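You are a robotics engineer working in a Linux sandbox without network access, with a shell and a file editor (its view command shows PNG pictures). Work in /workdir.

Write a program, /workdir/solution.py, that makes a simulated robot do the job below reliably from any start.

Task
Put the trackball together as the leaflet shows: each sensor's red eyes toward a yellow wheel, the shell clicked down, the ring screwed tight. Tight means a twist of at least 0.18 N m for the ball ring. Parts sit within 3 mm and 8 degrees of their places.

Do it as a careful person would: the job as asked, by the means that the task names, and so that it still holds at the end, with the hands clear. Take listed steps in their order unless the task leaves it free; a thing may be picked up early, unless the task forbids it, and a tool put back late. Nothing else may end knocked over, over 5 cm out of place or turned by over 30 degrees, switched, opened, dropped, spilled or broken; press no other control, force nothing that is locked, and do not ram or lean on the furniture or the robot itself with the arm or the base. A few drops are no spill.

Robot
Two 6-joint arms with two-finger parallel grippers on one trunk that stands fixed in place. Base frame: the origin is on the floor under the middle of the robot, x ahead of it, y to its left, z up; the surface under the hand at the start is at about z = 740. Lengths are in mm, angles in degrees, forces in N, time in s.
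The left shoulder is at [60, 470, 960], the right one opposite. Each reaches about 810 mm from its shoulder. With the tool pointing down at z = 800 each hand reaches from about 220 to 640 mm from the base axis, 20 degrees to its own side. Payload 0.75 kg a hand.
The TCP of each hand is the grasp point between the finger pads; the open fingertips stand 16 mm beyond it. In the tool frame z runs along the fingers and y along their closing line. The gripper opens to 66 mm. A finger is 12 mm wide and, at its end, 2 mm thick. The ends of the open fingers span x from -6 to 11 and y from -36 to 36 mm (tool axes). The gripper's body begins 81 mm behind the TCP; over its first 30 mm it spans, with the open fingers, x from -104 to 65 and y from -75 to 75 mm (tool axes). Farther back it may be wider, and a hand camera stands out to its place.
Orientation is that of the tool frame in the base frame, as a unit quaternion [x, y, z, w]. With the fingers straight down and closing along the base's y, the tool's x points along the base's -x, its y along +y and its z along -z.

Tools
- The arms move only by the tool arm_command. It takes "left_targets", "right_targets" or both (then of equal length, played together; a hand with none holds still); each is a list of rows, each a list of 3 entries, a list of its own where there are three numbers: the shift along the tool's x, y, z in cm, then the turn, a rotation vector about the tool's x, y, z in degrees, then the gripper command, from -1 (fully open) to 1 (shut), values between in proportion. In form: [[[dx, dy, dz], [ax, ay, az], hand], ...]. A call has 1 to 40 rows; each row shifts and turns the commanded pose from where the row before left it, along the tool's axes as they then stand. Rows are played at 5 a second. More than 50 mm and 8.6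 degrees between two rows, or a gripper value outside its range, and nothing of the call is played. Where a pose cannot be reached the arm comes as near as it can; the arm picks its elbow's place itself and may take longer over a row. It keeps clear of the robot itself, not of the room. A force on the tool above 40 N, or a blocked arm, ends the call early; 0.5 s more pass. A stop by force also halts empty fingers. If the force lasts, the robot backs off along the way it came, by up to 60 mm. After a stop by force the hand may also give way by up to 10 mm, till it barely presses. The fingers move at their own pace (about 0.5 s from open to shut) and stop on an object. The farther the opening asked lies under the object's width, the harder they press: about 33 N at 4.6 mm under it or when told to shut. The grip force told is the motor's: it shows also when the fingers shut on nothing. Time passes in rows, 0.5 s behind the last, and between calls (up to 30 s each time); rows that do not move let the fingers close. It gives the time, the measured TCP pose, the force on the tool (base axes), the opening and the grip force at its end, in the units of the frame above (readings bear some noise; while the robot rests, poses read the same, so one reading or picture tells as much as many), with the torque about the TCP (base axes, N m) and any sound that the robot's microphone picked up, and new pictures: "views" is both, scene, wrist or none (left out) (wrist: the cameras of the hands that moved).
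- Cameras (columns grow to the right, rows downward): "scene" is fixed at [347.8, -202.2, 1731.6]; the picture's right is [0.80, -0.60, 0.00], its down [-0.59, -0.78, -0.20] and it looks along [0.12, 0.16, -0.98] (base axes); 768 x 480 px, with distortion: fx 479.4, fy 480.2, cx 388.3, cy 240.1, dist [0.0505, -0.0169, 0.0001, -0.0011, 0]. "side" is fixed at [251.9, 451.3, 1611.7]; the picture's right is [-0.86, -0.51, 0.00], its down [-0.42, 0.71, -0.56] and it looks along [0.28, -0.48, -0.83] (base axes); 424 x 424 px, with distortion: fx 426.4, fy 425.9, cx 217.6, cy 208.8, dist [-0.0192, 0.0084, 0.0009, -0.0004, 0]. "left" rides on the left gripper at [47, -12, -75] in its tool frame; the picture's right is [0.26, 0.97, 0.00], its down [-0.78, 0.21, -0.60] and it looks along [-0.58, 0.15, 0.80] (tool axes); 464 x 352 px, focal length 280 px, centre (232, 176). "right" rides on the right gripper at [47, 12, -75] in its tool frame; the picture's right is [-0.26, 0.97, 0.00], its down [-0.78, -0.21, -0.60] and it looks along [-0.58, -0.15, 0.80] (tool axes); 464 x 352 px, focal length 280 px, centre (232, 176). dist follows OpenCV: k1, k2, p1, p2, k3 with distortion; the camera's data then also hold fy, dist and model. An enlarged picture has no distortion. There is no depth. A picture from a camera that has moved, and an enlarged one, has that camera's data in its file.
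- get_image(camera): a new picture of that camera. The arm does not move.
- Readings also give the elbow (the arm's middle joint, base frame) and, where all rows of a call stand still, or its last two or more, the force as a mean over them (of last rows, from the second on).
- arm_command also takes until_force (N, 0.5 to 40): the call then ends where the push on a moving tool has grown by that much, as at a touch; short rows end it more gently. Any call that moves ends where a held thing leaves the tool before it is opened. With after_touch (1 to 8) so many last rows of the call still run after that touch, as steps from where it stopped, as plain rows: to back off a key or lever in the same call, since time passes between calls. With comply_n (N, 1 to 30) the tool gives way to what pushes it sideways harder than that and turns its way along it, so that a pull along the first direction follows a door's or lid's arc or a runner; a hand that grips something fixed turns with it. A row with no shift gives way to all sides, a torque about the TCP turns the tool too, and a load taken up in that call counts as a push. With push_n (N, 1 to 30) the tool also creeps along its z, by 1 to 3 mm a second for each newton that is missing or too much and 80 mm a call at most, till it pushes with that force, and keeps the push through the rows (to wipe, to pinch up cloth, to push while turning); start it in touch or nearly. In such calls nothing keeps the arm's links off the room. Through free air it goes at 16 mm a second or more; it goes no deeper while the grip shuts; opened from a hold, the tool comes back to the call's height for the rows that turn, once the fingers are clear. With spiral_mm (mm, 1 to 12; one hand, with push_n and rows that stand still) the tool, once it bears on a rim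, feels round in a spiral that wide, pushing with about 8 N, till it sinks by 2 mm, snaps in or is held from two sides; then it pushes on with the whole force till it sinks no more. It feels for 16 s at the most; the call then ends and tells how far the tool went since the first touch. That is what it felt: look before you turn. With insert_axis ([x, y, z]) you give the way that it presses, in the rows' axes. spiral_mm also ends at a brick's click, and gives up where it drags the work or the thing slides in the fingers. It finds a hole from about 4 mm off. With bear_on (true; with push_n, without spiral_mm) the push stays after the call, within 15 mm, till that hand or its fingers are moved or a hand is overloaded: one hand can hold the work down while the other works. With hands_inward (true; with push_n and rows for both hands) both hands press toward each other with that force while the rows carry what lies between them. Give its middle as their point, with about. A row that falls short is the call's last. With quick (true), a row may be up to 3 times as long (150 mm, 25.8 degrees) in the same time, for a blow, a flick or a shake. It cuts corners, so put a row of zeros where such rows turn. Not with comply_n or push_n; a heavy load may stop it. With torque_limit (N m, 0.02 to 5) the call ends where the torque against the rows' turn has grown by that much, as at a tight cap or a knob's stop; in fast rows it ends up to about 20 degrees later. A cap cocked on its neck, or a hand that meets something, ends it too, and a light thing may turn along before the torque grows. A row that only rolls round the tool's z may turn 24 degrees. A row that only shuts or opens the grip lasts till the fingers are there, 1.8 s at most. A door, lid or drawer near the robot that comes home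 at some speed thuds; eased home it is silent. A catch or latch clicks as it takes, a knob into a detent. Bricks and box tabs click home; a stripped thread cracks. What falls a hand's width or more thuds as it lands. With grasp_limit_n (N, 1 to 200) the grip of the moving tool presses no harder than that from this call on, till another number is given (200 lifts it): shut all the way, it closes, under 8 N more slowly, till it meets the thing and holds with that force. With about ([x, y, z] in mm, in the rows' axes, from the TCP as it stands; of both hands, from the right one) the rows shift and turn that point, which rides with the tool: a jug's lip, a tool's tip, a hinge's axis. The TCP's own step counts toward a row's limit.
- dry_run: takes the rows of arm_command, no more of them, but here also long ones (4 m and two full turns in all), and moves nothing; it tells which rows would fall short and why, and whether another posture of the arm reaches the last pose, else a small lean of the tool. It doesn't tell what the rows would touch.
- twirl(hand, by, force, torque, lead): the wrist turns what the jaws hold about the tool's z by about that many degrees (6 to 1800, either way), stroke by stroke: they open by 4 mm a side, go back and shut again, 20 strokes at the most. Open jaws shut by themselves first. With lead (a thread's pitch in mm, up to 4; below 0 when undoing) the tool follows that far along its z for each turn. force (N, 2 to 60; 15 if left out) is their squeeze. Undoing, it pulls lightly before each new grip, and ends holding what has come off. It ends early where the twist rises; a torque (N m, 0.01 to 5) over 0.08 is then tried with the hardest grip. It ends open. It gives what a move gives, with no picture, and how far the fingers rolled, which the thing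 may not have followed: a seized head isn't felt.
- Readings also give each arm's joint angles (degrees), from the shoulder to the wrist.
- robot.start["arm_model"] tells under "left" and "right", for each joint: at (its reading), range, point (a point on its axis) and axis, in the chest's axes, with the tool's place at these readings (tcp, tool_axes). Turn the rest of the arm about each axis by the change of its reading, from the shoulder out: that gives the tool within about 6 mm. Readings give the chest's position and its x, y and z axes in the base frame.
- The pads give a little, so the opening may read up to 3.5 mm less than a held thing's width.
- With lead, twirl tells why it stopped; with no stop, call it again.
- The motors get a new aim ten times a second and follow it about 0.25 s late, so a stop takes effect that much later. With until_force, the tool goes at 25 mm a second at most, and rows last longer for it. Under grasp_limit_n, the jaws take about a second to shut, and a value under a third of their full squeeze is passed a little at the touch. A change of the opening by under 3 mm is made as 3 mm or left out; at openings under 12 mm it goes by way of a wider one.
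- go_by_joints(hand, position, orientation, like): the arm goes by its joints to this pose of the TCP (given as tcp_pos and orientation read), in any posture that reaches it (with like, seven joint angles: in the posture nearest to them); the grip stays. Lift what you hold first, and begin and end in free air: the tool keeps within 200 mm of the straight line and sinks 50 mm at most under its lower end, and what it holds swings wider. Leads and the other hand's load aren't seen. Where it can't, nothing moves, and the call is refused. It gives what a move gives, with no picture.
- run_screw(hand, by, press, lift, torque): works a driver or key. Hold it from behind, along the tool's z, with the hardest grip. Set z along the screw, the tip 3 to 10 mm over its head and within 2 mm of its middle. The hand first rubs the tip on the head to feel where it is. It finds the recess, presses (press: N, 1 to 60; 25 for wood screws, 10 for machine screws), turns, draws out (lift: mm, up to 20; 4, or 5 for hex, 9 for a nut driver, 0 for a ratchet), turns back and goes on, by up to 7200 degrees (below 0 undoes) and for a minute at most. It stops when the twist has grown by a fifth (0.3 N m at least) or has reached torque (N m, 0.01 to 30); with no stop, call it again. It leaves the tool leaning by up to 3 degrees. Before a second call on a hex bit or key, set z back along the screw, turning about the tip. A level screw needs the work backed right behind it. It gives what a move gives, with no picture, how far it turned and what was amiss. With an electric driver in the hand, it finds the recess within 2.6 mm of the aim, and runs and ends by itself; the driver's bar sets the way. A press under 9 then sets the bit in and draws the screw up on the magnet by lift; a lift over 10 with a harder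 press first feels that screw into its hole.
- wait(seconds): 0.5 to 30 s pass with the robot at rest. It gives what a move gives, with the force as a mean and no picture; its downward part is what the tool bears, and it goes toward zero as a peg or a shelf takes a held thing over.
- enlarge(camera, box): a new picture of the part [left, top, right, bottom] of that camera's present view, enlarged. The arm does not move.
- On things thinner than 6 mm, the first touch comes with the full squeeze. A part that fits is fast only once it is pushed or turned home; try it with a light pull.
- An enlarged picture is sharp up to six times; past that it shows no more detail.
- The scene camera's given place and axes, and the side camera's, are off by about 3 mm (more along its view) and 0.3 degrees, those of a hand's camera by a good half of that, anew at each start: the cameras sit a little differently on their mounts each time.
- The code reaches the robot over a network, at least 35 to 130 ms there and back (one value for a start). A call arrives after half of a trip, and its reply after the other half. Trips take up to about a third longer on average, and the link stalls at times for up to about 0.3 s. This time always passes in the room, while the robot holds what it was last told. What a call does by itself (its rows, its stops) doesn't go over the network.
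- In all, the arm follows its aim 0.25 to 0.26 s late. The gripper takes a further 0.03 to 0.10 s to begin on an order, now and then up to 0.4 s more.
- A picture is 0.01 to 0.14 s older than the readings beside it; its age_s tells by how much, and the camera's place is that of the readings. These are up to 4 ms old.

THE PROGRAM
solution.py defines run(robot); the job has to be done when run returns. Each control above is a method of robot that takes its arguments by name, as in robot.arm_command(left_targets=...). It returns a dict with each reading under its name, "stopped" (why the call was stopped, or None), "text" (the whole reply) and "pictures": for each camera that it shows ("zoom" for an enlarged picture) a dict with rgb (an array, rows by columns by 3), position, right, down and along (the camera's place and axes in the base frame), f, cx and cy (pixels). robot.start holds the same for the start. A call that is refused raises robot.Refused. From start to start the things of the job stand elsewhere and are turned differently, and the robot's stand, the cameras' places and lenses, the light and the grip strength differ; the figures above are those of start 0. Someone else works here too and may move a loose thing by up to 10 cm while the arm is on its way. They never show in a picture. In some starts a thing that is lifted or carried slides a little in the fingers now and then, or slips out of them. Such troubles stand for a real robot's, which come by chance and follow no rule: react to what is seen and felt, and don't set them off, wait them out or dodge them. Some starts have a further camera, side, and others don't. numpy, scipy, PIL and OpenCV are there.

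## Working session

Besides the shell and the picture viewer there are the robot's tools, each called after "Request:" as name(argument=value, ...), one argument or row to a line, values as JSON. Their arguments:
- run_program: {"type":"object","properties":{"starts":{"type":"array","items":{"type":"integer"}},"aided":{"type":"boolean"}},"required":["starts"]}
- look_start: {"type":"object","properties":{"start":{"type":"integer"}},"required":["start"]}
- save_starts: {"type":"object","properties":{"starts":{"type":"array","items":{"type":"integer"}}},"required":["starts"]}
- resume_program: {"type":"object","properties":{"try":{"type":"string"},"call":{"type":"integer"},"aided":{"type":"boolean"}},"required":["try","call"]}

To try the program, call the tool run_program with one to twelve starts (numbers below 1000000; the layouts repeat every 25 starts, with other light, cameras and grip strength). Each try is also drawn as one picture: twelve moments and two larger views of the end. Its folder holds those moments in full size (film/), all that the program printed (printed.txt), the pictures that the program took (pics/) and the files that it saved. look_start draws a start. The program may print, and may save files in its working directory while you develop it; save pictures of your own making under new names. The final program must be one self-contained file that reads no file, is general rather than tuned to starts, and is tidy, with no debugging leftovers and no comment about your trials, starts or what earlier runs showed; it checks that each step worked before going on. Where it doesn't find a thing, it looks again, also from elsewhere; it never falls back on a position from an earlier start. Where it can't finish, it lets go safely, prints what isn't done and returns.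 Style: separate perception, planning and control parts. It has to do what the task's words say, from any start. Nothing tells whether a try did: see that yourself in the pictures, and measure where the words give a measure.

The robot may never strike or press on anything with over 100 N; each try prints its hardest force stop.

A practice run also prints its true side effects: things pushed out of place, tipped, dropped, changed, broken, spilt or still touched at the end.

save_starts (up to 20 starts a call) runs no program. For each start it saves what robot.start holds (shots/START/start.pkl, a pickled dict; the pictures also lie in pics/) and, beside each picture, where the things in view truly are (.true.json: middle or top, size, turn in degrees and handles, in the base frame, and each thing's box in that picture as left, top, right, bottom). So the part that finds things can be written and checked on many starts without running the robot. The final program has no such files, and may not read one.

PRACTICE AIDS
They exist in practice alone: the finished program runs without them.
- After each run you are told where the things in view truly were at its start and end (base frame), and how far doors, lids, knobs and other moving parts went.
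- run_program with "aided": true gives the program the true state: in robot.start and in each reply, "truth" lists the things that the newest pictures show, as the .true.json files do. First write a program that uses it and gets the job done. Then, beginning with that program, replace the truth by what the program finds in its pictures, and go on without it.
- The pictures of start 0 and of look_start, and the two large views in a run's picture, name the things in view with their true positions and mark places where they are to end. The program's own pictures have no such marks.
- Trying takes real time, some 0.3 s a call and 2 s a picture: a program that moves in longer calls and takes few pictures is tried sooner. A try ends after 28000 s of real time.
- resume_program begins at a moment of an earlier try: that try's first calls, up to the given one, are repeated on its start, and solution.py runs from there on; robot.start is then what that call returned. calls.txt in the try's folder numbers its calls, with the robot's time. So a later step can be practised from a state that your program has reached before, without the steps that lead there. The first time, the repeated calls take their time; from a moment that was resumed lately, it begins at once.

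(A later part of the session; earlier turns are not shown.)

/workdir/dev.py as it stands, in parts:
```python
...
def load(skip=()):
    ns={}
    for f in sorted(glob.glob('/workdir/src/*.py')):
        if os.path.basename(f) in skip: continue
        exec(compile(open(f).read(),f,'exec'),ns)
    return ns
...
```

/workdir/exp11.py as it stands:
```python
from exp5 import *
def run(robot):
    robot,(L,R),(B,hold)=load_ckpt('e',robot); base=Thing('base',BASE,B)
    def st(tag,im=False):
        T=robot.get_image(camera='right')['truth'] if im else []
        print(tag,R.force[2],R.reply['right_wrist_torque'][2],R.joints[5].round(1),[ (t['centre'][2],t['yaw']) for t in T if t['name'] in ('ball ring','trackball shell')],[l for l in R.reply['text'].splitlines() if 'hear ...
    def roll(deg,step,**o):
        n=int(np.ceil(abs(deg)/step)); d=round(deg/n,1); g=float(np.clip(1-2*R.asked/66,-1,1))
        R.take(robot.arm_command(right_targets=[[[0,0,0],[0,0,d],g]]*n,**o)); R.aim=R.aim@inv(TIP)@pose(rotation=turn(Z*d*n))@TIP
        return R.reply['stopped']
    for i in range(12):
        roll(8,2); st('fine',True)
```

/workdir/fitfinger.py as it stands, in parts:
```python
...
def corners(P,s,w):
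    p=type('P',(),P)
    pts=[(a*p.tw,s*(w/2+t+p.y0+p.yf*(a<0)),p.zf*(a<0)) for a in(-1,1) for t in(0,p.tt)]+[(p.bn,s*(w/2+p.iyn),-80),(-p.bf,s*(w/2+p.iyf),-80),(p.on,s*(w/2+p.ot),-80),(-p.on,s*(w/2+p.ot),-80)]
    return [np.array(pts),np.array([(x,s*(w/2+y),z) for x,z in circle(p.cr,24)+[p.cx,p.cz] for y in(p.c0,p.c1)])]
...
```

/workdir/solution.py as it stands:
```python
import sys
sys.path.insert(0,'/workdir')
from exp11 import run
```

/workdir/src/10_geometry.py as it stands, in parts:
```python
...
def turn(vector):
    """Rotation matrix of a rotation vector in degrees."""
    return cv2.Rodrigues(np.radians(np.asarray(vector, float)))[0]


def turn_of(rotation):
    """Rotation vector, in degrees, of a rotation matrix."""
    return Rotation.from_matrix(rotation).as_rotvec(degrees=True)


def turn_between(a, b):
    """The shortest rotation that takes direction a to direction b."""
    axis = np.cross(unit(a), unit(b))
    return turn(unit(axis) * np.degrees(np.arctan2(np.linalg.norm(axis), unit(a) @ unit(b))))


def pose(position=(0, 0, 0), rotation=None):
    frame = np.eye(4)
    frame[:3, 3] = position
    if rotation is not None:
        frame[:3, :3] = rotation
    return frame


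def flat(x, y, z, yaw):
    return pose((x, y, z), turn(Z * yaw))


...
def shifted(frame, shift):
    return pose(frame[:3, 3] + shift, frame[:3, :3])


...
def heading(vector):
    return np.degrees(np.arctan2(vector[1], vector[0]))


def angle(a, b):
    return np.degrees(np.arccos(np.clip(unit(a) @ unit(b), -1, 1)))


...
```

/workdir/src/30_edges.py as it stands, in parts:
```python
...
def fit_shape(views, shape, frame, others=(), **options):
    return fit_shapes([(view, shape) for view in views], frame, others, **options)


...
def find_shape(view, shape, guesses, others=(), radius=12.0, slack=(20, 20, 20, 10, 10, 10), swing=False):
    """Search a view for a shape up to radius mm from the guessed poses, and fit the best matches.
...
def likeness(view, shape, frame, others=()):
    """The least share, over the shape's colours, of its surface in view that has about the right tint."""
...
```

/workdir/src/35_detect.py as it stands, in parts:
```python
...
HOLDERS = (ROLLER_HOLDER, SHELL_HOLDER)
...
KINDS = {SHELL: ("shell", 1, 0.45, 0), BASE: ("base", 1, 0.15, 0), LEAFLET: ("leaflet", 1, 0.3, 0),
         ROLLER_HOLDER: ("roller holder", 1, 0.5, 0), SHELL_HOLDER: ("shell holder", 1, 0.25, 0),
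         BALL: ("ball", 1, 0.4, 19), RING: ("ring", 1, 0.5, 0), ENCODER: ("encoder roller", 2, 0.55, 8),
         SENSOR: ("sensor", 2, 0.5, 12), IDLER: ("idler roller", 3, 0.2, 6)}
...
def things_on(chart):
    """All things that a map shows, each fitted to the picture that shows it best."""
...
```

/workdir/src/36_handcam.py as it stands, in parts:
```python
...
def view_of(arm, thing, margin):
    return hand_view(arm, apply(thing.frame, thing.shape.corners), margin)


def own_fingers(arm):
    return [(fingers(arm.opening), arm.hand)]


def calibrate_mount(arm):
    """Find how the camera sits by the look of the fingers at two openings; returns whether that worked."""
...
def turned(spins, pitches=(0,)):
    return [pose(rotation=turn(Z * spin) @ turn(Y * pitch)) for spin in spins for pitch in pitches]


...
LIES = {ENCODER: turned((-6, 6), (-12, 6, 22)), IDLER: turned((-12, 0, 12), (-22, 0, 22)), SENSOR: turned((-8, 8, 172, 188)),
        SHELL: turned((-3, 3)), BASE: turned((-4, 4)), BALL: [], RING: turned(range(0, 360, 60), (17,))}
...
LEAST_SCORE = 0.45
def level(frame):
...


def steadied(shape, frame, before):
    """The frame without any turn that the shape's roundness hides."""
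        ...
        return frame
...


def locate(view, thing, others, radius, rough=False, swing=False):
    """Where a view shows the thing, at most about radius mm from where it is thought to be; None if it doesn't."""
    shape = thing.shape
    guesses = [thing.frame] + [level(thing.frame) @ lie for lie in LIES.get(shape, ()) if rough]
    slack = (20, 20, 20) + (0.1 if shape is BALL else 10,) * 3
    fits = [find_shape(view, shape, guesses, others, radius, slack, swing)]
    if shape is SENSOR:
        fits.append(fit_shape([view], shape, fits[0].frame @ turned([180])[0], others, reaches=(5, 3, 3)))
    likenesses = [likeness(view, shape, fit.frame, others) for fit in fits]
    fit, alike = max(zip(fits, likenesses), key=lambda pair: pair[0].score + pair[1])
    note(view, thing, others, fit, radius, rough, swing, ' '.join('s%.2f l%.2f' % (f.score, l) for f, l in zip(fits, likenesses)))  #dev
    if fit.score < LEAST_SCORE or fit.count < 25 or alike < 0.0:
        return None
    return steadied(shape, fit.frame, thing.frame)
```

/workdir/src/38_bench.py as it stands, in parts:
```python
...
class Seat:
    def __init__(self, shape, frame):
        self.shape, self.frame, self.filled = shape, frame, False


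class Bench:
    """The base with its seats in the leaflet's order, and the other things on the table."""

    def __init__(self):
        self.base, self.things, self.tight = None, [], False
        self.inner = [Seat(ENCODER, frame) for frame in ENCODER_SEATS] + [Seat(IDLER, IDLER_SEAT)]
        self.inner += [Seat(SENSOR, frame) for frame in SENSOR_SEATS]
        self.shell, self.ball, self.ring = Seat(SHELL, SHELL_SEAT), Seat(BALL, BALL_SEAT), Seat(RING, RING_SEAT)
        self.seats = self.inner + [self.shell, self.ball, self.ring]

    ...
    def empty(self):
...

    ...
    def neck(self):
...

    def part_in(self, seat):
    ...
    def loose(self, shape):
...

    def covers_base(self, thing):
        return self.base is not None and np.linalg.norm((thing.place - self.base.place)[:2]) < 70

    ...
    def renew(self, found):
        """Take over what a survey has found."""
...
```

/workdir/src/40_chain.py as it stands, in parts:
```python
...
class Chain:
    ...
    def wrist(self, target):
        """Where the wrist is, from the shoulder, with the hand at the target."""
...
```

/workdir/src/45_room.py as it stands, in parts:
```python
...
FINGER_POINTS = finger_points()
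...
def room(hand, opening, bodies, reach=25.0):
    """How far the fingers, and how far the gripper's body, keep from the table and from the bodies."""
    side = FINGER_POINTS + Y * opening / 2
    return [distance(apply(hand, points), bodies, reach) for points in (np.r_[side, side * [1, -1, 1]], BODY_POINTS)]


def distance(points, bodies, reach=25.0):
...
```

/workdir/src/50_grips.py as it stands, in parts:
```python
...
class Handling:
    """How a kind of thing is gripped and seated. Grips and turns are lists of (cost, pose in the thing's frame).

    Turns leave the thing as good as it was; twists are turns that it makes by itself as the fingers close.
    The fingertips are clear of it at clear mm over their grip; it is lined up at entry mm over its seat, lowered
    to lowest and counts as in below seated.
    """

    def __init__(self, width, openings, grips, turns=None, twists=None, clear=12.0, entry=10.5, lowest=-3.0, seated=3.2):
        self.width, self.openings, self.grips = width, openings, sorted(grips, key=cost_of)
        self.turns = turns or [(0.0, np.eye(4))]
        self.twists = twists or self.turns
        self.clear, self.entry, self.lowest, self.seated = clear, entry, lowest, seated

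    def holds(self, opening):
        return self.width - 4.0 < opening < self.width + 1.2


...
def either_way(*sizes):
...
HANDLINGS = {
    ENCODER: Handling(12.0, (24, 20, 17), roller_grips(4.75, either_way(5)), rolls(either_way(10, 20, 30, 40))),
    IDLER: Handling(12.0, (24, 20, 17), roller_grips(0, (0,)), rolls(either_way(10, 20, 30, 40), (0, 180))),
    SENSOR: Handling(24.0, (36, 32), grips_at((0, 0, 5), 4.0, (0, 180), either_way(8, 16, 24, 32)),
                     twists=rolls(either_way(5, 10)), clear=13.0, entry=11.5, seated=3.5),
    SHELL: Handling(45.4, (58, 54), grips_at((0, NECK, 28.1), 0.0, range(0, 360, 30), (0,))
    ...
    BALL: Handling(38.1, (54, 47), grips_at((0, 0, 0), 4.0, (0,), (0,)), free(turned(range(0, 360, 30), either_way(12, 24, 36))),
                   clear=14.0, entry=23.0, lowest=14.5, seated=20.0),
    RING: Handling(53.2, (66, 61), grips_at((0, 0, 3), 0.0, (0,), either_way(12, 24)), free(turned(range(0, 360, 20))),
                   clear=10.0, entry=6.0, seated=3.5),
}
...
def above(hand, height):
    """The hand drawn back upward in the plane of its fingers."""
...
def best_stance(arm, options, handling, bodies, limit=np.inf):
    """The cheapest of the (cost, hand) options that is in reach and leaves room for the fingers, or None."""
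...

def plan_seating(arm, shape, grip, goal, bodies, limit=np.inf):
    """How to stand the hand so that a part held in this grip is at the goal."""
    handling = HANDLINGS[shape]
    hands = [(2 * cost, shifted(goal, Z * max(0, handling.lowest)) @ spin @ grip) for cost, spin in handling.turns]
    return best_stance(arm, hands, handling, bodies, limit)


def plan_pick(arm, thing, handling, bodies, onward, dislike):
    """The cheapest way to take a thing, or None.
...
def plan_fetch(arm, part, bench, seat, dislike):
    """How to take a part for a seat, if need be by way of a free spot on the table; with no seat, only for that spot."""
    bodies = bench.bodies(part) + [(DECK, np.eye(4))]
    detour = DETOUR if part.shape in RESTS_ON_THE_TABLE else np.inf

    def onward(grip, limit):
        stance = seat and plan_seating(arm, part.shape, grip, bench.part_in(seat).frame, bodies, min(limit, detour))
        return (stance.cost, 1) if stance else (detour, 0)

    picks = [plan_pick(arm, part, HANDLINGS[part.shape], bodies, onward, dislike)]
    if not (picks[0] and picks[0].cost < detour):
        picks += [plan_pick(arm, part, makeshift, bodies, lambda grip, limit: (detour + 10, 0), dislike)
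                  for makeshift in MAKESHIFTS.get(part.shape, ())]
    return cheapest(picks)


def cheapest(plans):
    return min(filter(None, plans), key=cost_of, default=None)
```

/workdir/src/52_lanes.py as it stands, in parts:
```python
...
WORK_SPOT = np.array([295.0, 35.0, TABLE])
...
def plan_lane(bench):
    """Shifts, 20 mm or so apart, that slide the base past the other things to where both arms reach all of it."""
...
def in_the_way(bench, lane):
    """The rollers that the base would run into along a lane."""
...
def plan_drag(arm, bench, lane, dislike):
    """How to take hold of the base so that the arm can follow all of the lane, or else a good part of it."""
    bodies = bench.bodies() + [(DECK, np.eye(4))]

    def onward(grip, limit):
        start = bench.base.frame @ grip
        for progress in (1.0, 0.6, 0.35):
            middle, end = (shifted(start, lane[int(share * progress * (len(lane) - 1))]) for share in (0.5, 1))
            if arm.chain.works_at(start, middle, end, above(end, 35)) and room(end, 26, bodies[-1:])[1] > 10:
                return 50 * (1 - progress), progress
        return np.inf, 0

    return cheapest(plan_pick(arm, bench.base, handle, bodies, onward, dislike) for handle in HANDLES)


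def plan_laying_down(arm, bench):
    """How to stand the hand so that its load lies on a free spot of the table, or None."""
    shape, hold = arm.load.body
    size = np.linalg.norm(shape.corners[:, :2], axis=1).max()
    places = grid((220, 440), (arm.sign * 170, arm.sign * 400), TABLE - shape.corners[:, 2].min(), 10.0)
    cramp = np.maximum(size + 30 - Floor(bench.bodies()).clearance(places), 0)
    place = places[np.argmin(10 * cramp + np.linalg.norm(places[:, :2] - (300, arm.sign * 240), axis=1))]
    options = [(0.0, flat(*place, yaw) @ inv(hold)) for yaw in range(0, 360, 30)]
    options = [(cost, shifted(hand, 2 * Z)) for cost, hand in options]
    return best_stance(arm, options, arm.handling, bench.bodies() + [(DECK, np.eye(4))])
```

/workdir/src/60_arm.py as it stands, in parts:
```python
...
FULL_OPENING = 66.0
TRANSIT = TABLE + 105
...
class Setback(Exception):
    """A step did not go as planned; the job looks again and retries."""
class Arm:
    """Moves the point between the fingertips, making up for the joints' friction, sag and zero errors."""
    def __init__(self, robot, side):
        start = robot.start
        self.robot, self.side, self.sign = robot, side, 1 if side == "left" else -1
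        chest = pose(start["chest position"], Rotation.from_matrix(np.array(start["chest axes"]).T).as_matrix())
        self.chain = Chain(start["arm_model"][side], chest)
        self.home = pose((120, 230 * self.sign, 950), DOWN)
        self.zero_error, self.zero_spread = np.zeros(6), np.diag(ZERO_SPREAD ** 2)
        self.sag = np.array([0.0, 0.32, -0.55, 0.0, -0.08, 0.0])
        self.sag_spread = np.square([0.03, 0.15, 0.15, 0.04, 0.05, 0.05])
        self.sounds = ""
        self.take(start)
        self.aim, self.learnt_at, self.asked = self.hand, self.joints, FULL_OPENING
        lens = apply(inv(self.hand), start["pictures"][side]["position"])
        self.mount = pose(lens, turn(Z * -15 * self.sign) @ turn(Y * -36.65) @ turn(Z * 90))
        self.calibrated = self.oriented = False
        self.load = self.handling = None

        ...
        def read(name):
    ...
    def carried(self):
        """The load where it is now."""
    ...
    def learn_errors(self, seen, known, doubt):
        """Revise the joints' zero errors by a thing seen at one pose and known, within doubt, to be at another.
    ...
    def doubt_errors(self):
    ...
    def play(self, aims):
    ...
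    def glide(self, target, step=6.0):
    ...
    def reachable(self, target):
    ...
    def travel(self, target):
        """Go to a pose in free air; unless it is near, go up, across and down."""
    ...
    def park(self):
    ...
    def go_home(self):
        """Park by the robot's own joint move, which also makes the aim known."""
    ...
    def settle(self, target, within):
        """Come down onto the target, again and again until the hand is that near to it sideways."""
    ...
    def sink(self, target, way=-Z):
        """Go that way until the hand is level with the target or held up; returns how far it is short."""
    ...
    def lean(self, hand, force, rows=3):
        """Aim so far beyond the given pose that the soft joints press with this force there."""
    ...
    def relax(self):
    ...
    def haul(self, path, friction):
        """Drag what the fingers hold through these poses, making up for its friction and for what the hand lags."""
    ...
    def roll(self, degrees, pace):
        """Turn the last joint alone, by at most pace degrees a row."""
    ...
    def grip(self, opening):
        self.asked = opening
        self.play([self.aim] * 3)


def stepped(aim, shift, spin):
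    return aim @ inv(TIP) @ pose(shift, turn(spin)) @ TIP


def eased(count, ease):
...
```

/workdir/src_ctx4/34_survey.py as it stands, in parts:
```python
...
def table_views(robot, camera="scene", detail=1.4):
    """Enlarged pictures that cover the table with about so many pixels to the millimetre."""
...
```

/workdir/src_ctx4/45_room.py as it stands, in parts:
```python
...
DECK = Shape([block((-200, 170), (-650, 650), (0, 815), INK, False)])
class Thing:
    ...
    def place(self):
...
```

```bash
cd /workdir
python - <<'E'
def sub(path, old, new):
    s=open(path).read(); assert s.count(old)==1,(path,old,s.count(old)); open(path,'w').write(s.replace(old,new))
s=open('src/36_handcam.py').read()
s=s[:s.index('def locate(')]+'''def rough_guesses(thing):
    return [thing.frame] + [level(thing.frame) @ lie for lie in LIES[thing.shape]]


def locate(view, shape, guesses, others, radius, swing=False):
    """Where a view shows the shape, at most about radius mm from one of the guesses; None if it doesn't."""
    slack = (20, 20, 20) + (0.1 if shape is BALL else 10,) * 3
    fits = [find_shape(view, shape, guesses, others, radius, slack, swing)]
    if shape is SENSOR:
        fits.append(fit_shape([view], shape, fits[0].frame @ turned([180])[0], others, reaches=(5, 3, 3)))
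    likenesses = [likeness(view, shape, fit.frame, others) for fit in fits]
    fit, alike = max(zip(fits, likenesses), key=lambda pair: pair[0].score + pair[1])
    note(view, shape, guesses, others, fit, radius, swing, ' '.join('s%.2f l%.2f' % (f.score, l) for f, l in zip(fits, likenesses)))  #dev
    if fit.score < LEAST_SCORE or fit.count < 25 or alike < 0.0:
        return None
    return steadied(shape, fit.frame, guesses[0])
'''
open('src/36_handcam.py','w').write(s)
sub('src/50_grips.py','''    The fingertips are clear of it at clear mm over their grip; it is lined up at entry mm over its seat, lowered
    to lowest and counts as in below seated.
''','''    The fingertips are clear of it at clear mm over their grip. It is let go drop mm over its seat, after being
    lined up entry mm higher.
''')
sub('src/50_grips.py','entry=10.5, lowest=-3.0, seated=3.2)','entry=10.5, drop=0.0)')
sub('src/50_grips.py','self.clear, self.entry, self.lowest, self.seated = clear, entry, lowest, seated','self.clear, self.entry, self.drop = clear, entry, drop')
sub('src/50_grips.py','entry=11.5, seated=3.5)','entry=11.5)')
sub('src/50_grips.py','entry=23.0, lowest=14.5, seated=20.0)','entry=8.5, drop=14.5)')
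sub('src/50_grips.py','entry=6.0, seated=3.5)','entry=6.0)')
sub('src/50_grips.py','''def plan_seating(arm, shape, grip, goal, bodies, limit=np.inf):
    """How to stand the hand so that a part held in this grip is at the goal."""
    handling = HANDLINGS[shape]
    hands = [(2 * cost, shifted(goal, Z * max(0, handling.lowest)) @ spin @ grip) for cost, spin in handling.turns]
    return best_stance(arm, hands, handling, bodies, limit)''','''def plan_seating(arm, goal, grip, bodies, limit=np.inf, keenness=0.0):
    """How to stand the hand to let go of a part, held in this grip, at its goal; keenness is against turning the hand."""
    handling, now = HANDLINGS[goal.shape], arm.hand
    hands = [(2 * cost, shifted(goal.frame, Z * handling.drop) @ spin @ grip) for cost, spin in handling.turns]
    return best_stance(arm, [(cost + keenness * gap(now, hand)[1], hand) for cost, hand in hands], handling, bodies, limit)''')
sub('src/50_grips.py','plan_seating(arm, part.shape, grip, bench.part_in(seat).frame, bodies, min(limit, detour))','plan_seating(arm, bench.part_in(seat), grip, bodies, min(limit, detour))')
sub('src/50_grips.py','bench.bodies(part) + [(DECK, np.eye(4))]','bench.bodies(part)')
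sub('src/50_grips.py','''def cheapest(plans):''','''def plan_glimpse(arm, thing):
    """A grip that heeds no other thing, from over which the thing can be looked at."""
    return plan_pick(arm, thing, HANDLINGS[thing.shape], [], lambda grip, limit: (0.0, 0), lambda hand: 0.0)


def cheapest(plans):''')
sub('src/52_lanes.py','    bodies = bench.bodies() + [(DECK, np.eye(4))]\n','')
sub('src/52_lanes.py','good part of it."""\n\n','good part of it."""\n')
sub('src/52_lanes.py','room(end, 26, bodies[-1:])[1]','room(end, 26, [])[1]')
sub('src/52_lanes.py','handle, bodies, onward','handle, bench.bodies(), onward')
sub('src/52_lanes.py','bench.bodies() + [(DECK, np.eye(4))])','bench.bodies())')
sub('src/45_room.py','''from the table and from the bodies."""
    side = FINGER_POINTS + Y * opening / 2
''','''from the table, the robot's deck and the bodies."""
    side, bodies = FINGER_POINTS + Y * opening / 2, [*bodies, (DECK, np.eye(4))]
''')
sub('src/38_bench.py','self.base, self.things, self.tight = None, [], False','self.base, self.things, self.inspected, self.tight = None, [], False, False')
sub('src/38_bench.py','''    def covers_base(''','''    def account_for(self, seat, frame):
        """Note a part that is seen at this pose as being in the seat, or else as loose."""
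        seat.filled = seat.holds(inv(self.base.frame) @ frame)
        if not seat.filled:
            self.things.append(Thing(seat.shape, frame))

    def covers_base(''')
sub('src/38_bench.py','''shape, frame, False

''','''shape, frame, False

    def holds(self, frame):
        """Whether a part with this pose in the base's frame sits in the seat."""
        miss = inv(self.frame) @ frame
        log('   seat miss', rel(self.frame, frame))  #dev
        if self.shape is RING:
            return np.linalg.norm(miss[:2, 3]) < 1.6 and -RING_TRAVEL - 1.5 < miss[2, 3] < 1.3 and angle(miss[:3, 2], Z) < 4
        askew = 0.0 if self.shape is BALL else angle(miss[:3, 0] * (np.sign(miss[0, 0]) if self.shape is IDLER else 1), X)
        return np.linalg.norm(miss[:3, 3]) < 2.7 and askew < 6 and (self.shape is not SENSOR or angle(miss[:3, 2], Z) < 6)

''')
E
cat > src/12_dev.py <<'E'
import pickle  #dev
CLOCK, NOTES = [0.0], [0]  #dev
np.set_printoptions(suppress=True, precision=2, linewidth=200)  #dev
def log(*words): print('%4d' % CLOCK[0], *words)  #dev
def fmt(F): return '[%.1f %.1f %.1f | %.1f %.1f yaw %.1f]' % (*F[:3, 3], *np.degrees(np.arcsin(F[2, :2])), heading(F[:3, 0]))  #dev
def rel(A, B): D = inv(A) @ B; return '(%.2f %.2f %.2f | %.1f %.1f %.1f)' % (*D[:3, 3], *turn_of(D[:3, :3]))  #dev
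def name_of(shape): return KINDS[shape][0] if shape in KINDS else 'fingers'  #dev
def note(view, shape, guesses, others, fit, radius, swing, text):  #dev
    NOTES[0] += 1  #dev
    log('  see#%d' % NOTES[0], name_of(shape), 'r%d' % radius, text, 'n%d' % fit.count, rel(guesses[0], fit.frame))  #dev
    rest = [(name_of(s), f, abs(s.corners[:, 1]).min() * 2 + 0.1) for s, f in others]  #dev
    pickle.dump((view.picture, view.frame, name_of(shape), guesses, rest, fit.frame, radius, swing), open('see_%03d.pkl' % NOTES[0], 'wb'))  #dev
E
cat > src/70_job.py <<'E'
# ----------------------------------------------------------------------------- control: the job

MOST_STEPS, MOST_SETBACKS = 80, 14
TRIAL_OFFSETS = [(0, 0), (0, 0), (0.9, 0), (-0.9, 0), (0, 0.9), (0, -0.9)]
STROKE = 160.0
TWIST = 0.28


class Job:
    """Does whatever the state of the bench calls for next, and looks afresh after every setback."""

    def __init__(self, robot):
        self.robot, self.bench = robot, Bench()
        self.arms = [Arm(robot, "left"), Arm(robot, "right")]
        self.working = self.arms[0]
        self.bound_for = None
        self.failed_grips = []

    def run(self):
        setbacks, unsure = 0, True
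        for _ in range(MOST_STEPS):
            try:
                if unsure:
                    self.regroup()
                unsure = False
                self.advance()
            except Setback as setback:
                print(f"Setback: {setback}.")
                setbacks, unsure = setbacks + 1, True
            if self.bench.tight or setbacks >= MOST_SETBACKS:
                break

    def advance(self):
        bench = self.bench
        seat = bench.empty[0] if bench.empty else None
        loaded = next((arm for arm in self.arms if arm.load), None)
        covering_shells = [shell for shell in bench.loose(SHELL) if bench.covers_base(shell)]
        if loaded and (self.bound_for is None or self.bound_for is not seat):
            self.lay_down(loaded)
        elif covering_shells:
            self.fetch(covering_shells, None)
        elif not bench.shell.filled and np.linalg.norm((bench.neck - WORK_SPOT)[:2]) > 45:
            self.drag_base()
        elif loaded:
            self.seat_load(loaded, seat)
        elif seat is None:
            self.tighten()
        elif seat is bench.shell and not bench.inspected:
            self.inspect()
        elif bench.loose(seat.shape):
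            self.fetch(bench.loose(seat.shape), seat)
        else:
            self.search_base(seat)

    # --- getting clear and looking

    def regroup(self):
        """Get both arms out of the way and see where everything is."""
        for arm in self.arms:
            if not arm.calibrated and not arm.load and arm.hand[2, 3] > TRANSIT:
                arm.calibrated = calibrate_mount(arm)
            self.withdraw(arm)
            arm.doubt_errors()
        if self.bound_for is self.bench.shell:
            self.bound_for = None
        self.survey()

    def withdraw(self, arm):
        if arm.load and not arm.handling.holds(arm.opening):
            arm.load = None
        if not arm.load and arm.asked == 0:
            arm.let_go(min(arm.opening + 10, FULL_OPENING))
        arm.go_home()

    def engage(self, arm):
        """Make room for this arm to work."""
        if arm is not self.working:
            self.working.park()
            self.working = arm

    def survey(self):
        found, held = [], [arm.load for arm in self.arms if arm.load]
        for camera in ("scene", "side"):
            wanted = self.bench.wanted(found, held)
            if (wanted or not found) and camera in self.robot.start["pictures"]:
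                things = things_on(Map(table_views(self.robot, camera)))
                found += [thing for thing in things if not found or thing.shape in wanted and is_new(thing, found)]
                log('survey', camera, ' '.join('%s(%.0f %.0f %.0f;%.0f)' % (name_of(t.shape)[:7], *t.place, heading(t.frame[:3, 0])) for t in things))  #dev
        self.bench.renew(found)
        if self.bench.base is None:
            raise Setback("the base is not to be seen")

    def in_sight(self, arm, *without):
        """All that may hide something from the hand's camera."""
        return own_fingers(arm) + ([arm.carried.body] if arm.load else []) + self.bench.bodies(*without)

    def see_base(self, arm):
        """Find the base, or the shell on it, with the hand's camera, and learn the arm's errors by it."""
        bench, wide = self.bench, not arm.oriented
        shape, offset = (SHELL, SHELL_SEAT) if bench.shell.filled else (BASE, np.eye(4))
        mark = Thing(shape, bench.base.frame @ offset)
        guesses = rough_guesses(mark) if wide else [mark.frame]
        view = view_of(arm, mark, 25 if wide else 6)
        seen = locate(view, shape, guesses, self.in_sight(arm, bench.base, bench.shell), 28 if wide else 14, wide)
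        if seen is None:
            raise Setback("the base is not where it was")
        known = level(mark.frame if wide else seen)
        known[2, 3] = TABLE + offset[2, 3]
        doubt = (4, 4, 0.6, 0.25, 0.25, 0.6) if wide else (99, 99, 0.6, 0.25, 0.25, 99)
        bench.base.frame, arm.oriented = arm.learn_errors(seen, known, doubt) @ inv(offset), True
        log('   base', fmt(bench.base.frame), arm.zero_error)  #dev

    def see_holder(self, arm, part):
        """Learn the arm's errors by the holder that the part lies on or near, if any."""
        for holder in [thing for shape in HOLDERS for thing in self.bench.loose(shape)]:
            if distance(part.place[None] + 30 * Z, [holder.body], 60) < 50:
                view = view_of(arm, holder, 10)
                seen = locate(view, holder.shape, [holder.frame], self.in_sight(arm, holder), 16, swing=True)
                if seen is not None:
                    known = flat(*holder.place[:2], TABLE, heading(holder.frame[:3, 0]))
                    holder.frame = arm.learn_errors(seen, known, (2, 2, 0.8, 0.4, 0.4, 1.0))

    def see_part(self, arm, part, first):
        if first and part.shape is not SHELL:
            self.see_holder(arm, part)
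        guesses, radius = (rough_guesses(part), 18) if first else ([part.frame], 6)
        seen = locate(view_of(arm, part, radius + 4), part.shape, guesses, self.in_sight(arm, part), radius)
        if seen is None:
            raise Setback(f"the {KINDS[part.shape][0]} is not where it was")
        part.frame = seen

    def see_load(self, arm):
        """Find how the load sits in the fingers; if it isn't seen, it is taken to sit as before."""
        for swivels, radius in (((0,), 5), (either_way(10, 20, 30), 12)):
            guesses = [arm.hand @ pose(rotation=turn(Y * swivel)) @ arm.load.frame for swivel in swivels]
            seen = locate(view_of(arm, arm.carried, radius + 3), arm.load.shape, guesses, own_fingers(arm), radius)
            if seen is not None:
                arm.load.frame = inv(arm.hand) @ seen
                return

    def see_seat(self, arm, seat):
        """Where the part that belongs in a seat is, if it is seen in or near it."""
        part = self.bench.part_in(seat)
        guesses = [part.frame] + [part.frame @ lie for lie in turned((0,), (-12, 12)) if seat.shape is not BALL]
        return locate(view_of(arm, part, 10), seat.shape, guesses, self.in_sight(arm, seat), 8)

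    def look_over_base(self, arm, seat=None):
        self.engage(arm)
        spot = self.bench.neck if seat is None else self.bench.part_in(seat).place
        arm.asked = arm.asked if arm.load else FULL_OPENING
        arm.travel(pose((spot[0] - 10, spot[1], TABLE + 75), DOWN))
        self.see_base(arm)

    def search_base(self, seat):
        """Seek a part that is nowhere on the table in its seat, then anywhere on the base."""
        arm = self.working
        self.look_over_base(arm, seat)
        seen = self.see_seat(arm, seat)
        if seen is None:
            raise Setback(f"no {KINDS[seat.shape][0]} is to be seen")
        self.bench.account_for(seat, seen)

    def inspect(self):
        """Check, before the shell hides them, that all inner parts are still in their seats."""
        bench, arm = self.bench, self.working
        self.look_over_base(arm)
        for seat in bench.inner:
            seen = self.see_seat(arm, seat)
            seat.filled = seen is not None and seat.holds(inv(bench.base.frame) @ seen)
        bench.inspected = True

    # --- taking and putting

    def take(self, pick, look, replan):
        """Approach a thing, looking at it on the way, and close the fingers on it; returns the grip that was used."""
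        arm, thing = pick.arm, pick.thing
        self.engage(arm)
        hand, arm.asked = thing.frame @ pick.offset, pick.opening
        arm.travel(above(hand, max(40, TABLE + 60 - hand[2, 3])))
        look(True)
        now = arm.hand
        pick = replan(lambda hand: self.dislike(hand) + 0.15 * gap(now, hand)[1])
        if pick is None:
            raise Setback(f"there is no room to take the {KINDS[thing.shape][0]}")
        log('pick', name_of(thing.shape), arm.side, fmt(thing.frame), 'cost %.0f' % pick.cost, 'w', pick.handling.width, pick.opening, 'prog', pick.progress, 'tilt %.0f' % angle((thing.frame @ pick.offset)[:3, 2], -Z))  #dev
        arm.asked = pick.opening
        arm.travel(above(thing.frame @ pick.offset, pick.handling.clear + 8))
        look(False)
        hand = thing.frame @ pick.offset
        arm.settle(above(hand, pick.handling.clear), 0.8)
        if arm.sink(hand, (hand - above(hand, 1))[:3, 3]) < 3.0:
            log('   at', rel(hand, arm.hand))  #dev
            arm.grip(0)
        log('   width', arm.opening)  #dev
        if arm.asked > 0 or not pick.handling.holds(arm.opening):
            self.failed_grips.append(hand)
            raise Setback(f"the grip on the {KINDS[thing.shape][0]} failed")
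        return pick

    def dislike(self, hand):
        return sum(40.0 for distance, twist in (gap(hand, failed) for failed in self.failed_grips) if distance < 12 and twist < 15)

    def drag_base(self):
        """Slide the base to where both arms reach all of it from straight above."""
        bench, lane = self.bench, plan_lane(self.bench)
        free_arms = [arm for arm in self.arms if not arm.load]
        if in_the_way(bench, lane) and len(free_arms) == 2:
            self.fetch(in_the_way(bench, lane), None)
            return
        pick = cheapest(plan_drag(arm, bench, lane, self.dislike) for arm in free_arms)
        if pick is None:
            raise Setback("the base is out of reach")
        arm = pick.arm
        pick = self.take(pick, lambda first: self.see_base(arm), lambda dislike: plan_drag(arm, bench, lane, dislike))
        start = arm.hand
        arm.haul([shifted(start, shift) for shift in lane[:int(pick.progress * (len(lane) - 1)) + 1]], 5.0)
        bench.base.frame = shifted(bench.base.frame, (arm.hand - start)[:3, 3] * [1, 1, 0])
        arm.let_go(pick.opening)
        arm.glide(arm.reachable(above(arm.hand, 35)), 4.0)
        self.see_base(arm)

    def fetch(self, parts, seat):
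        """Pick up the handiest of these parts, for a seat or (with no seat) to put it aside."""
        bench = self.bench
        pick = cheapest(plan_fetch(arm, part, bench, seat, self.dislike) for arm in self.arms for part in parts)
        pick = pick or cheapest(plan_glimpse(arm, part) for arm in self.arms for part in parts)
        if pick is None:
            raise Setback(f"the {KINDS[parts[0].shape][0]} is out of reach")
        arm, part = pick.arm, pick.thing
        if seat is bench.shell:
            self.sight_for_shell(arm, pick.grip)
        elif not arm.oriented and not bench.covers_base(part):
            self.look_over_base(arm)
        pick = self.take(pick, lambda first: self.see_part(arm, part, first),
                         lambda dislike: plan_fetch(arm, part, bench, seat, dislike))
        bench.things.remove(part)
        arm.load, arm.handling = Thing(part.shape, inv(pick.grip)), pick.handling
        self.bound_for = seat if pick.progress else None
        lifted = above(arm.hand, 32)
        arm.glide(lifted, 3.5)
        if gap(arm.hand, lifted)[0] > 12:
            arm.glide(above(lifted, -32), 3.5)
            arm.load = None
            raise Setback(f"the {KINDS[part.shape][0]} does not come free")
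        self.see_load(arm)

    def sight_for_shell(self, arm, grip):
        """See the base from where the hand will put the shell on it; the shell will hide it then."""
        self.engage(arm)
        for height in (50, 20):
            arm.travel(shifted(self.bench.part_in(self.bench.shell).frame @ grip, Z * height))
            self.see_base(arm)

    def stance_at(self, arm, seat, keenness):
        stance = plan_seating(arm, self.bench.part_in(seat), inv(arm.load.frame), self.bench.bodies(), keenness=keenness)
        if stance is None:
            self.bound_for = None
            raise Setback(f"the {KINDS[seat.shape][0]} cannot be seated as it is held")
        return stance

    def seat_load(self, arm, seat):
        bench, handling = self.bench, HANDLINGS[seat.shape]
        log('seat', name_of(seat.shape), arm.side)  #dev
        self.engage(arm)
        arm.travel(shifted(self.stance_at(arm, seat, 0.02).hand, Z * 36))
        if seat is not bench.shell:
            self.see_base(arm)
        bench.inspected = bench.inspected and seat not in bench.inner
        for offset in TRIAL_OFFSETS:
            arm.travel(shifted(self.stance_at(arm, seat, 0.3).hand, Z * (handling.entry + 5)))
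            if seat is not bench.shell:
                self.see_base(arm)
            self.see_load(arm)
            stance = self.stance_at(arm, seat, 0.3)
            hand = shifted(stance.hand, bench.part_in(seat).frame[:3, :2] @ offset)
            arm.settle(shifted(hand, Z * handling.entry), 0.5)
            arm.sounds = ""
            arm.sink(shifted(hand, -Z * (0 if handling.drop else 3)))
            log('   down', rel(bench.part_in(seat).frame, arm.carried.frame))  #dev
            if arm.hand[2, 3] - hand[2, 3] < 3.2:
                break
        else:
            bench.inspected = False
            raise Setback(f"the {KINDS[seat.shape][0]} does not go into its seat")
        if seat is bench.shell:
            self.press_shell(arm)
        arm.let_go(stance.opening)
        arm.glide(arm.reachable(above(arm.hand, 25)), 3.0)
        self.see_base(arm)
        seen = None if seat.filled else self.see_seat(arm, seat)
        if seen is not None:
            bench.account_for(seat, seen)
        elif not seat.filled:
            raise Setback(f"the {KINDS[seat.shape][0]} is not in its seat")

    def press_shell(self, arm):
        """Press harder and harder until the shell is heard to snap in."""
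        hand = arm.hand
        try:
            for force in range(6, 23, 2):
                if "snap" not in arm.sounds:
                    arm.lean(hand, -force * Z, 2)
                    log('      press', force, rel(hand, arm.hand), arm.force)  #dev
        finally:
            if "snap" in arm.sounds:
                self.bench.shell.filled, arm.load = True, None
        if "snap" not in arm.sounds:
            self.bench.inspected = False
            arm.relax()
            raise Setback("the shell does not snap in")

    def lay_down(self, arm):
        """Put the load on a free spot of the table."""
        self.engage(arm)
        stance = plan_laying_down(arm, self.bench)
        if stance is None:
            raise Setback("there is no room to put a part down")
        log('lay down', name_of(arm.load.shape), fmt(stance.hand))  #dev
        arm.travel(shifted(stance.hand, Z * 14))
        arm.sink(shifted(stance.hand, -Z * 12))
        self.bench.things.append(arm.carried)
        arm.let_go(stance.opening)
        arm.glide(arm.reachable(above(arm.hand, 25)), 4.0)

    # --- screwing the ring

    def tighten(self):
        """Turn the ring, stroke by stroke, until the wrist feels the twist that is asked for with some to spare."""
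        bench = self.bench
        over_neck = pose(bench.neck + 42 * Z, DOWN)
        arm = min(self.arms, key=lambda arm: np.linalg.norm(arm.chain.wrist(over_neck)) - 60 * (arm is self.working))
        self.look_over_base(arm)
        height = self.ring_height(arm)
        for stroke in range(5):
            arm.roll(-STROKE - 6 - arm.joints[5], 24)
            idle = np.mean([arm.roll(2, 2) or arm.twist for _ in range(3)])
            grip = plan_screw_grip(arm, bench, height + 4)
            arm.settle(shifted(grip, 8 * Z), 0.8)
            arm.sink(grip)
            arm.grip(0)
            log('stroke', stroke, 'idle %.2f' % idle, 'height %.1f' % height, 'width', arm.opening)  #dev
            if not HANDLINGS[RING].holds(arm.opening):
                raise Setback("the grip on the ring failed")
            tight = self.screw(arm, idle + TWIST)
            arm.let_go(FULL_OPENING)
            arm.glide(shifted(arm.hand, 22 * Z), 4.0)
            self.see_base(arm)
            height = self.ring_height(arm)
            if tight and height < RING_SEAT[2, 3] - RING_TRAVEL + 1.3:
                bench.tight = True
                return
        raise Setback("the ring does not get tight")

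    def ring_height(self, arm):
        """How high the ring sits on the neck."""
        bench, seen = self.bench, self.see_seat(arm, self.bench.ring)
        if seen is None or not bench.ring.holds(inv(bench.base.frame) @ seen):
            bench.ring.filled = False
            raise Setback("the ring is not on the neck")
        return (inv(bench.base.frame) @ seen)[2, 3]

    def screw(self, arm, twist):
        """One stroke, in steps that get shorter as the twist rises; returns whether it was reached."""
        arm.lean(arm.hand, -4 * Z)
        step, arm.sounds = 1.5, ""
        while arm.joints[5] < STROKE - 10 and arm.twist < twist:
            step = np.clip((twist - arm.twist) / 0.02, 2, min(2 * step, 14))
            arm.roll(step, 7)
            log('      roll %.1f j6 %.1f twist %.2f' % (step, arm.joints[5], arm.twist), arm.force)  #dev
            if "pop" in arm.sounds:
                arm.sounds = ""
                self.press_shell(arm)
                return False
        return arm.twist >= twist

    # --- the end

    def leave(self):
        """Put down whatever is held and get both hands clear."""
        for arm in sorted(self.arms, key=lambda arm: arm is not self.working):
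            for step in (self.withdraw, self.unload, Arm.park):
                try:
                    step(arm)
                except Setback as setback:
                    print(f"Setback: {setback}.")

    def unload(self, arm):
        if arm.load:
            self.lay_down(arm)

    def report(self):
        undone = [f"the {KINDS[seat.shape][0]} is not fitted" for seat in self.bench.empty]
        undone += [] if self.bench.tight else ["the ring is not tight"]
        print("Not done: " + "; ".join(undone) + "." if undone else "The trackball is assembled.")


def run(robot):
    job = Job(robot)
    try:
        job.run()
    finally:
        job.leave()
        job.report()
E
cat >> src/50_grips.py <<'E'


def plan_screw_grip(arm, bench, height):
    """The hand, turned as it is now, with its last joint's axis on the neck's and the fingertips at that height."""
    axes = inv(bench.base.frame)[:3, :3] @ arm.hand[:3, :3]
    return bench.base.frame @ pose((0, NECK, height), turn_between(axes[:, 2], -Z) @ axes) @ pose(X * TIP[0, 3])
E
cat >> src/35_detect.py <<'E'


def is_new(thing, known):
    return all(other.shape is not thing.shape or gap(other.frame, thing.frame)[0] > 20 for other in known)
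E
python - <<'E'
def sub(path, old, new):
    s=open(path).read(); assert s.count(old)==1,(path,old,s.count(old)); open(path,'w').write(s.replace(old,new))
sub('/workdir/src/60_arm.py','''        self.play([self.aim] * 3)
''','''        self.play([self.aim] * 3)

    def let_go(self, opening):
        self.relax()
        self.load = None
        self.grip(opening)
''')
E
cat > build.py <<'E'
import glob,sys,re
final='--final' in sys.argv
parts=[]
for f in sorted(glob.glob('/workdir/src/*.py')):
    lines=open(f).read().splitlines()
    if final: lines=[l for l in lines if not l.rstrip().endswith('#dev')]
    t='\n'.join(lines).strip('\n')
    if t: parts.append(t)
s='\n\n\n'.join(parts)+'\n'
open('/workdir/solution.py','w').write(s)
compile(s,'solution.py','exec'); print(len(s.splitlines()),'lines', 'final' if final else 'dev')
E
python build.py; python -m pyflakes solution.py 2>&1 | head; python tp.py 0 18 | cut -c1-150
```

```text
1949 lines dev
python3.13: No module named pyflakes
0 lane 31/34 blk0 drag l0 h3 p1.0 t0 1.8s | enc l2 | enc l50 | idl l0 | sen l0 | sen l4 | she r0 | bal r0 | rin r0 2.2s
18 lane 31/32 blk0 drag l18 h1 p1.0 t18 0.5s | enc l2 | enc l103*w20 | idl l0 | sen l0 | sen l0 | she r0 | bal r0 | rin r0 0.8s
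```

Request:
run_program(
  starts=[2],
)

```text
start 2: the program ran to its end; ended at 813 s after 567 calls; force stops 0; side effects: none; picture: runs/038_start2/film.png
truly, at the start (base frame, mm): trackball base middle [468.0, 28.0, 752.0], turned -87.0 degrees; encoder roller middle [540.0, 254.0, 763.0], turned -93.0 degrees; sensor board middle [522.0, 164.0, 762.0], turned -93.0 degrees; encoder roller middle [495.0, 336.0, 748.0], turned -159.0 degrees; sensor board middle [448.0, 168.0, 762.0], turned -93.0 degrees; idler roller middle [475.0, 248.0, 756.0], turned 146.0 degrees; tracker ball middle [556.0, -272.0, 773.0], turned -90.0 degrees; trackball shell middle [485.0, -136.0, 766.0], turned -26.0 degrees; ball ring middle [485.0, -305.0, 755.0], turned -141.0 degrees; roller holder middle [493.0, 218.0, 754.0], turned -93.0 degrees; shell holder middle [520.0, -200.0, 754.0], turned -90.0 degrees
truly, at the end (base frame, mm): trackball base middle [293.0, 20.0, 752.0], turned -82.0 degrees; encoder roller middle [326.0, 38.0, 760.0], turned -82.0 degrees; sensor board middle [321.0, 68.0, 760.0], turned -82.0 degrees; encoder roller middle [296.0, -2.0, 760.0], turned 8.0 degrees; sensor board middle [266.0, -6.0, 760.0], turned 8.0 degrees; idler roller middle [287.0, 35.0, 760.0], turned -127.0 degrees; tracker ball middle [305.0, 22.0, 771.0], turned -68.0 degrees; trackball shell middle [293.0, 20.0, 764.0], turned -82.0 degrees; ball ring middle [305.0, 22.0, 780.0], turned 55.0 degrees; roller holder middle [492.0, 218.0, 754.0], turned -93.0 degrees
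 9.1 j6 79.9 twist 0.16 [-1.7 -2.   9.3]
 752       roll 9.0 j6 89.3 twist 0.14 [-3.1 -3.2  6.2]
 753       roll 9.8 j6 99.1 twist 0.13 [-2.3 -3.1  7.4]
 754       roll 10.3 j6 109.8 twist 0.08 [-0.7  0.   7.5]
 755       roll 12.7 j6 122.1 twist 0.17 [-1.4 -1.5  9.3]
 756       roll 8.6 j6 130.3 twist 0.17 [3.5 8.1 9.3]
 757       roll 8.6 j6 139.5 twist 0.10 [ 2.8  6.2 10. ]
 758       roll 12.0 j6 151.5 twist 0.09 [-2.3 -5.1  7.5]
 763   see#119 shell r14 s0.94 l0.99 n400 (1.01 -1.42 -0.01 | 0.5 -0.1 0.1)
 763    base [289.4 18.5 740.0 | 0.0 0.1 yaw -81.5] [ 1.31 -0.38  0.66 -2.08 -0.75 -3.76]
 763   see#120 ring r8 s0.83 l0.90 n200 (0.22 0.14 -1.67 | -0.4 0.6 -0.1)
 763    seat miss (0.22 0.14 -1.67 | -0.4 0.6 -0.0)
 772    settled 1 (-0.79 -0.33 -0.87 | 0.3 0.0 0.2)
 773       sink (-1.01 -0.36 -5.09 | 0.1 -0.1 0.2) lag 0.2 [-3.1 -4.7  2. ]
 775       sink (-0.30 -0.57 -0.59 | 0.3 0.0 0.1) lag -0.3 [-3.1 -5.3  2.3]
 776 stroke 1 idle 0.07 height 36.3 width 52.5
 778       roll 3.0 j6 -157.5 twist 0.10 [-2.9 -6.   8.9]
 779       roll 6.0 j6 -151.8 twist 0.13 [-2.9 -5.4  8.3]
 780       roll 11.0 j6 -141.1 twist 0.04 [-1.4 -4.3  8.6]
 781       roll 14.0 j6 -126.9 twist 0.07 [-3.5 -7.1  8.5]
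 782       roll 13.8 j6 -113.5 twist 0.19 [0.5 1.1 7.7]
 783       roll 8.2 j6 -104.9 twist 0.16 [-0.1  0.1  8.6]
 784       roll 9.7 j6 -95.1 twist 0.16 [0.4 1.2 8.4]
 785       roll 9.7 j6 -85.4 twist 0.15 [0.6 0.8 8.1]
 787       roll 10.2 j6 -75.2 twist 0.16 [3.8 8.5 8.8]
 788       roll 9.5 j6 -65.5 twist 0.17 [ 4.8 10.4  9.2]
 789       roll 9.1 j6 -56.5 twist 0.13 [ 3.2  4.8 10.4]
 790       roll 11.2 j6 -45.1 twist 0.06 [-2.3 -4.8  6.7]
 791       roll 14.0 j6 -31.4 twist 0.15 [2.7 4.6 7.2]
 792       roll 10.2 j6 -20.7 twist 0.11 [-0.3 -2.   6.3]
 793       roll 11.8 j6 -9.3 twist 0.11 [1.4 1.7 6.3]
 794       roll 12.1 j6 2.7 twist 0.10 [ 0.1 -0.1  6.6]
 795       roll 12.4 j6 15.3 twist 0.14 [-0.2  0.2  6.4]
 796       roll 10.5 j6 25.6 twist 0.11 [ 0.5 -1.3  5.6]
 797       roll 11.9 j6 37.7 twist 0.13 [-0.1  0.1  5.7]
 798       roll 11.2 j6 48.6 twist 0.22 [-1.  -1.3  4.7]
 799       roll 6.6 j6 55.1 twist 0.39 [-2.1 -4.3  5.1]
 803   see#121 shell r14 s0.99 l0.99 n241 (-1.22 1.33 -0.19 | -0.6 0.2 -0.3)
 803    base [292.0 19.6 740.0 | -0.1 -0.1 yaw -81.8] [ 1.31 -0.4   0.64 -2.41 -0.79 -3.76]
 803   see#122 ring r8 s0.82 l0.87 n207 (-0.02 -0.43 -2.37 | -0.8 -0.1 -1.6)
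 803    seat miss (-0.02 -0.43 -2.37 | -0.8 -0.1 -0.0)
The trackball is assembled.
```

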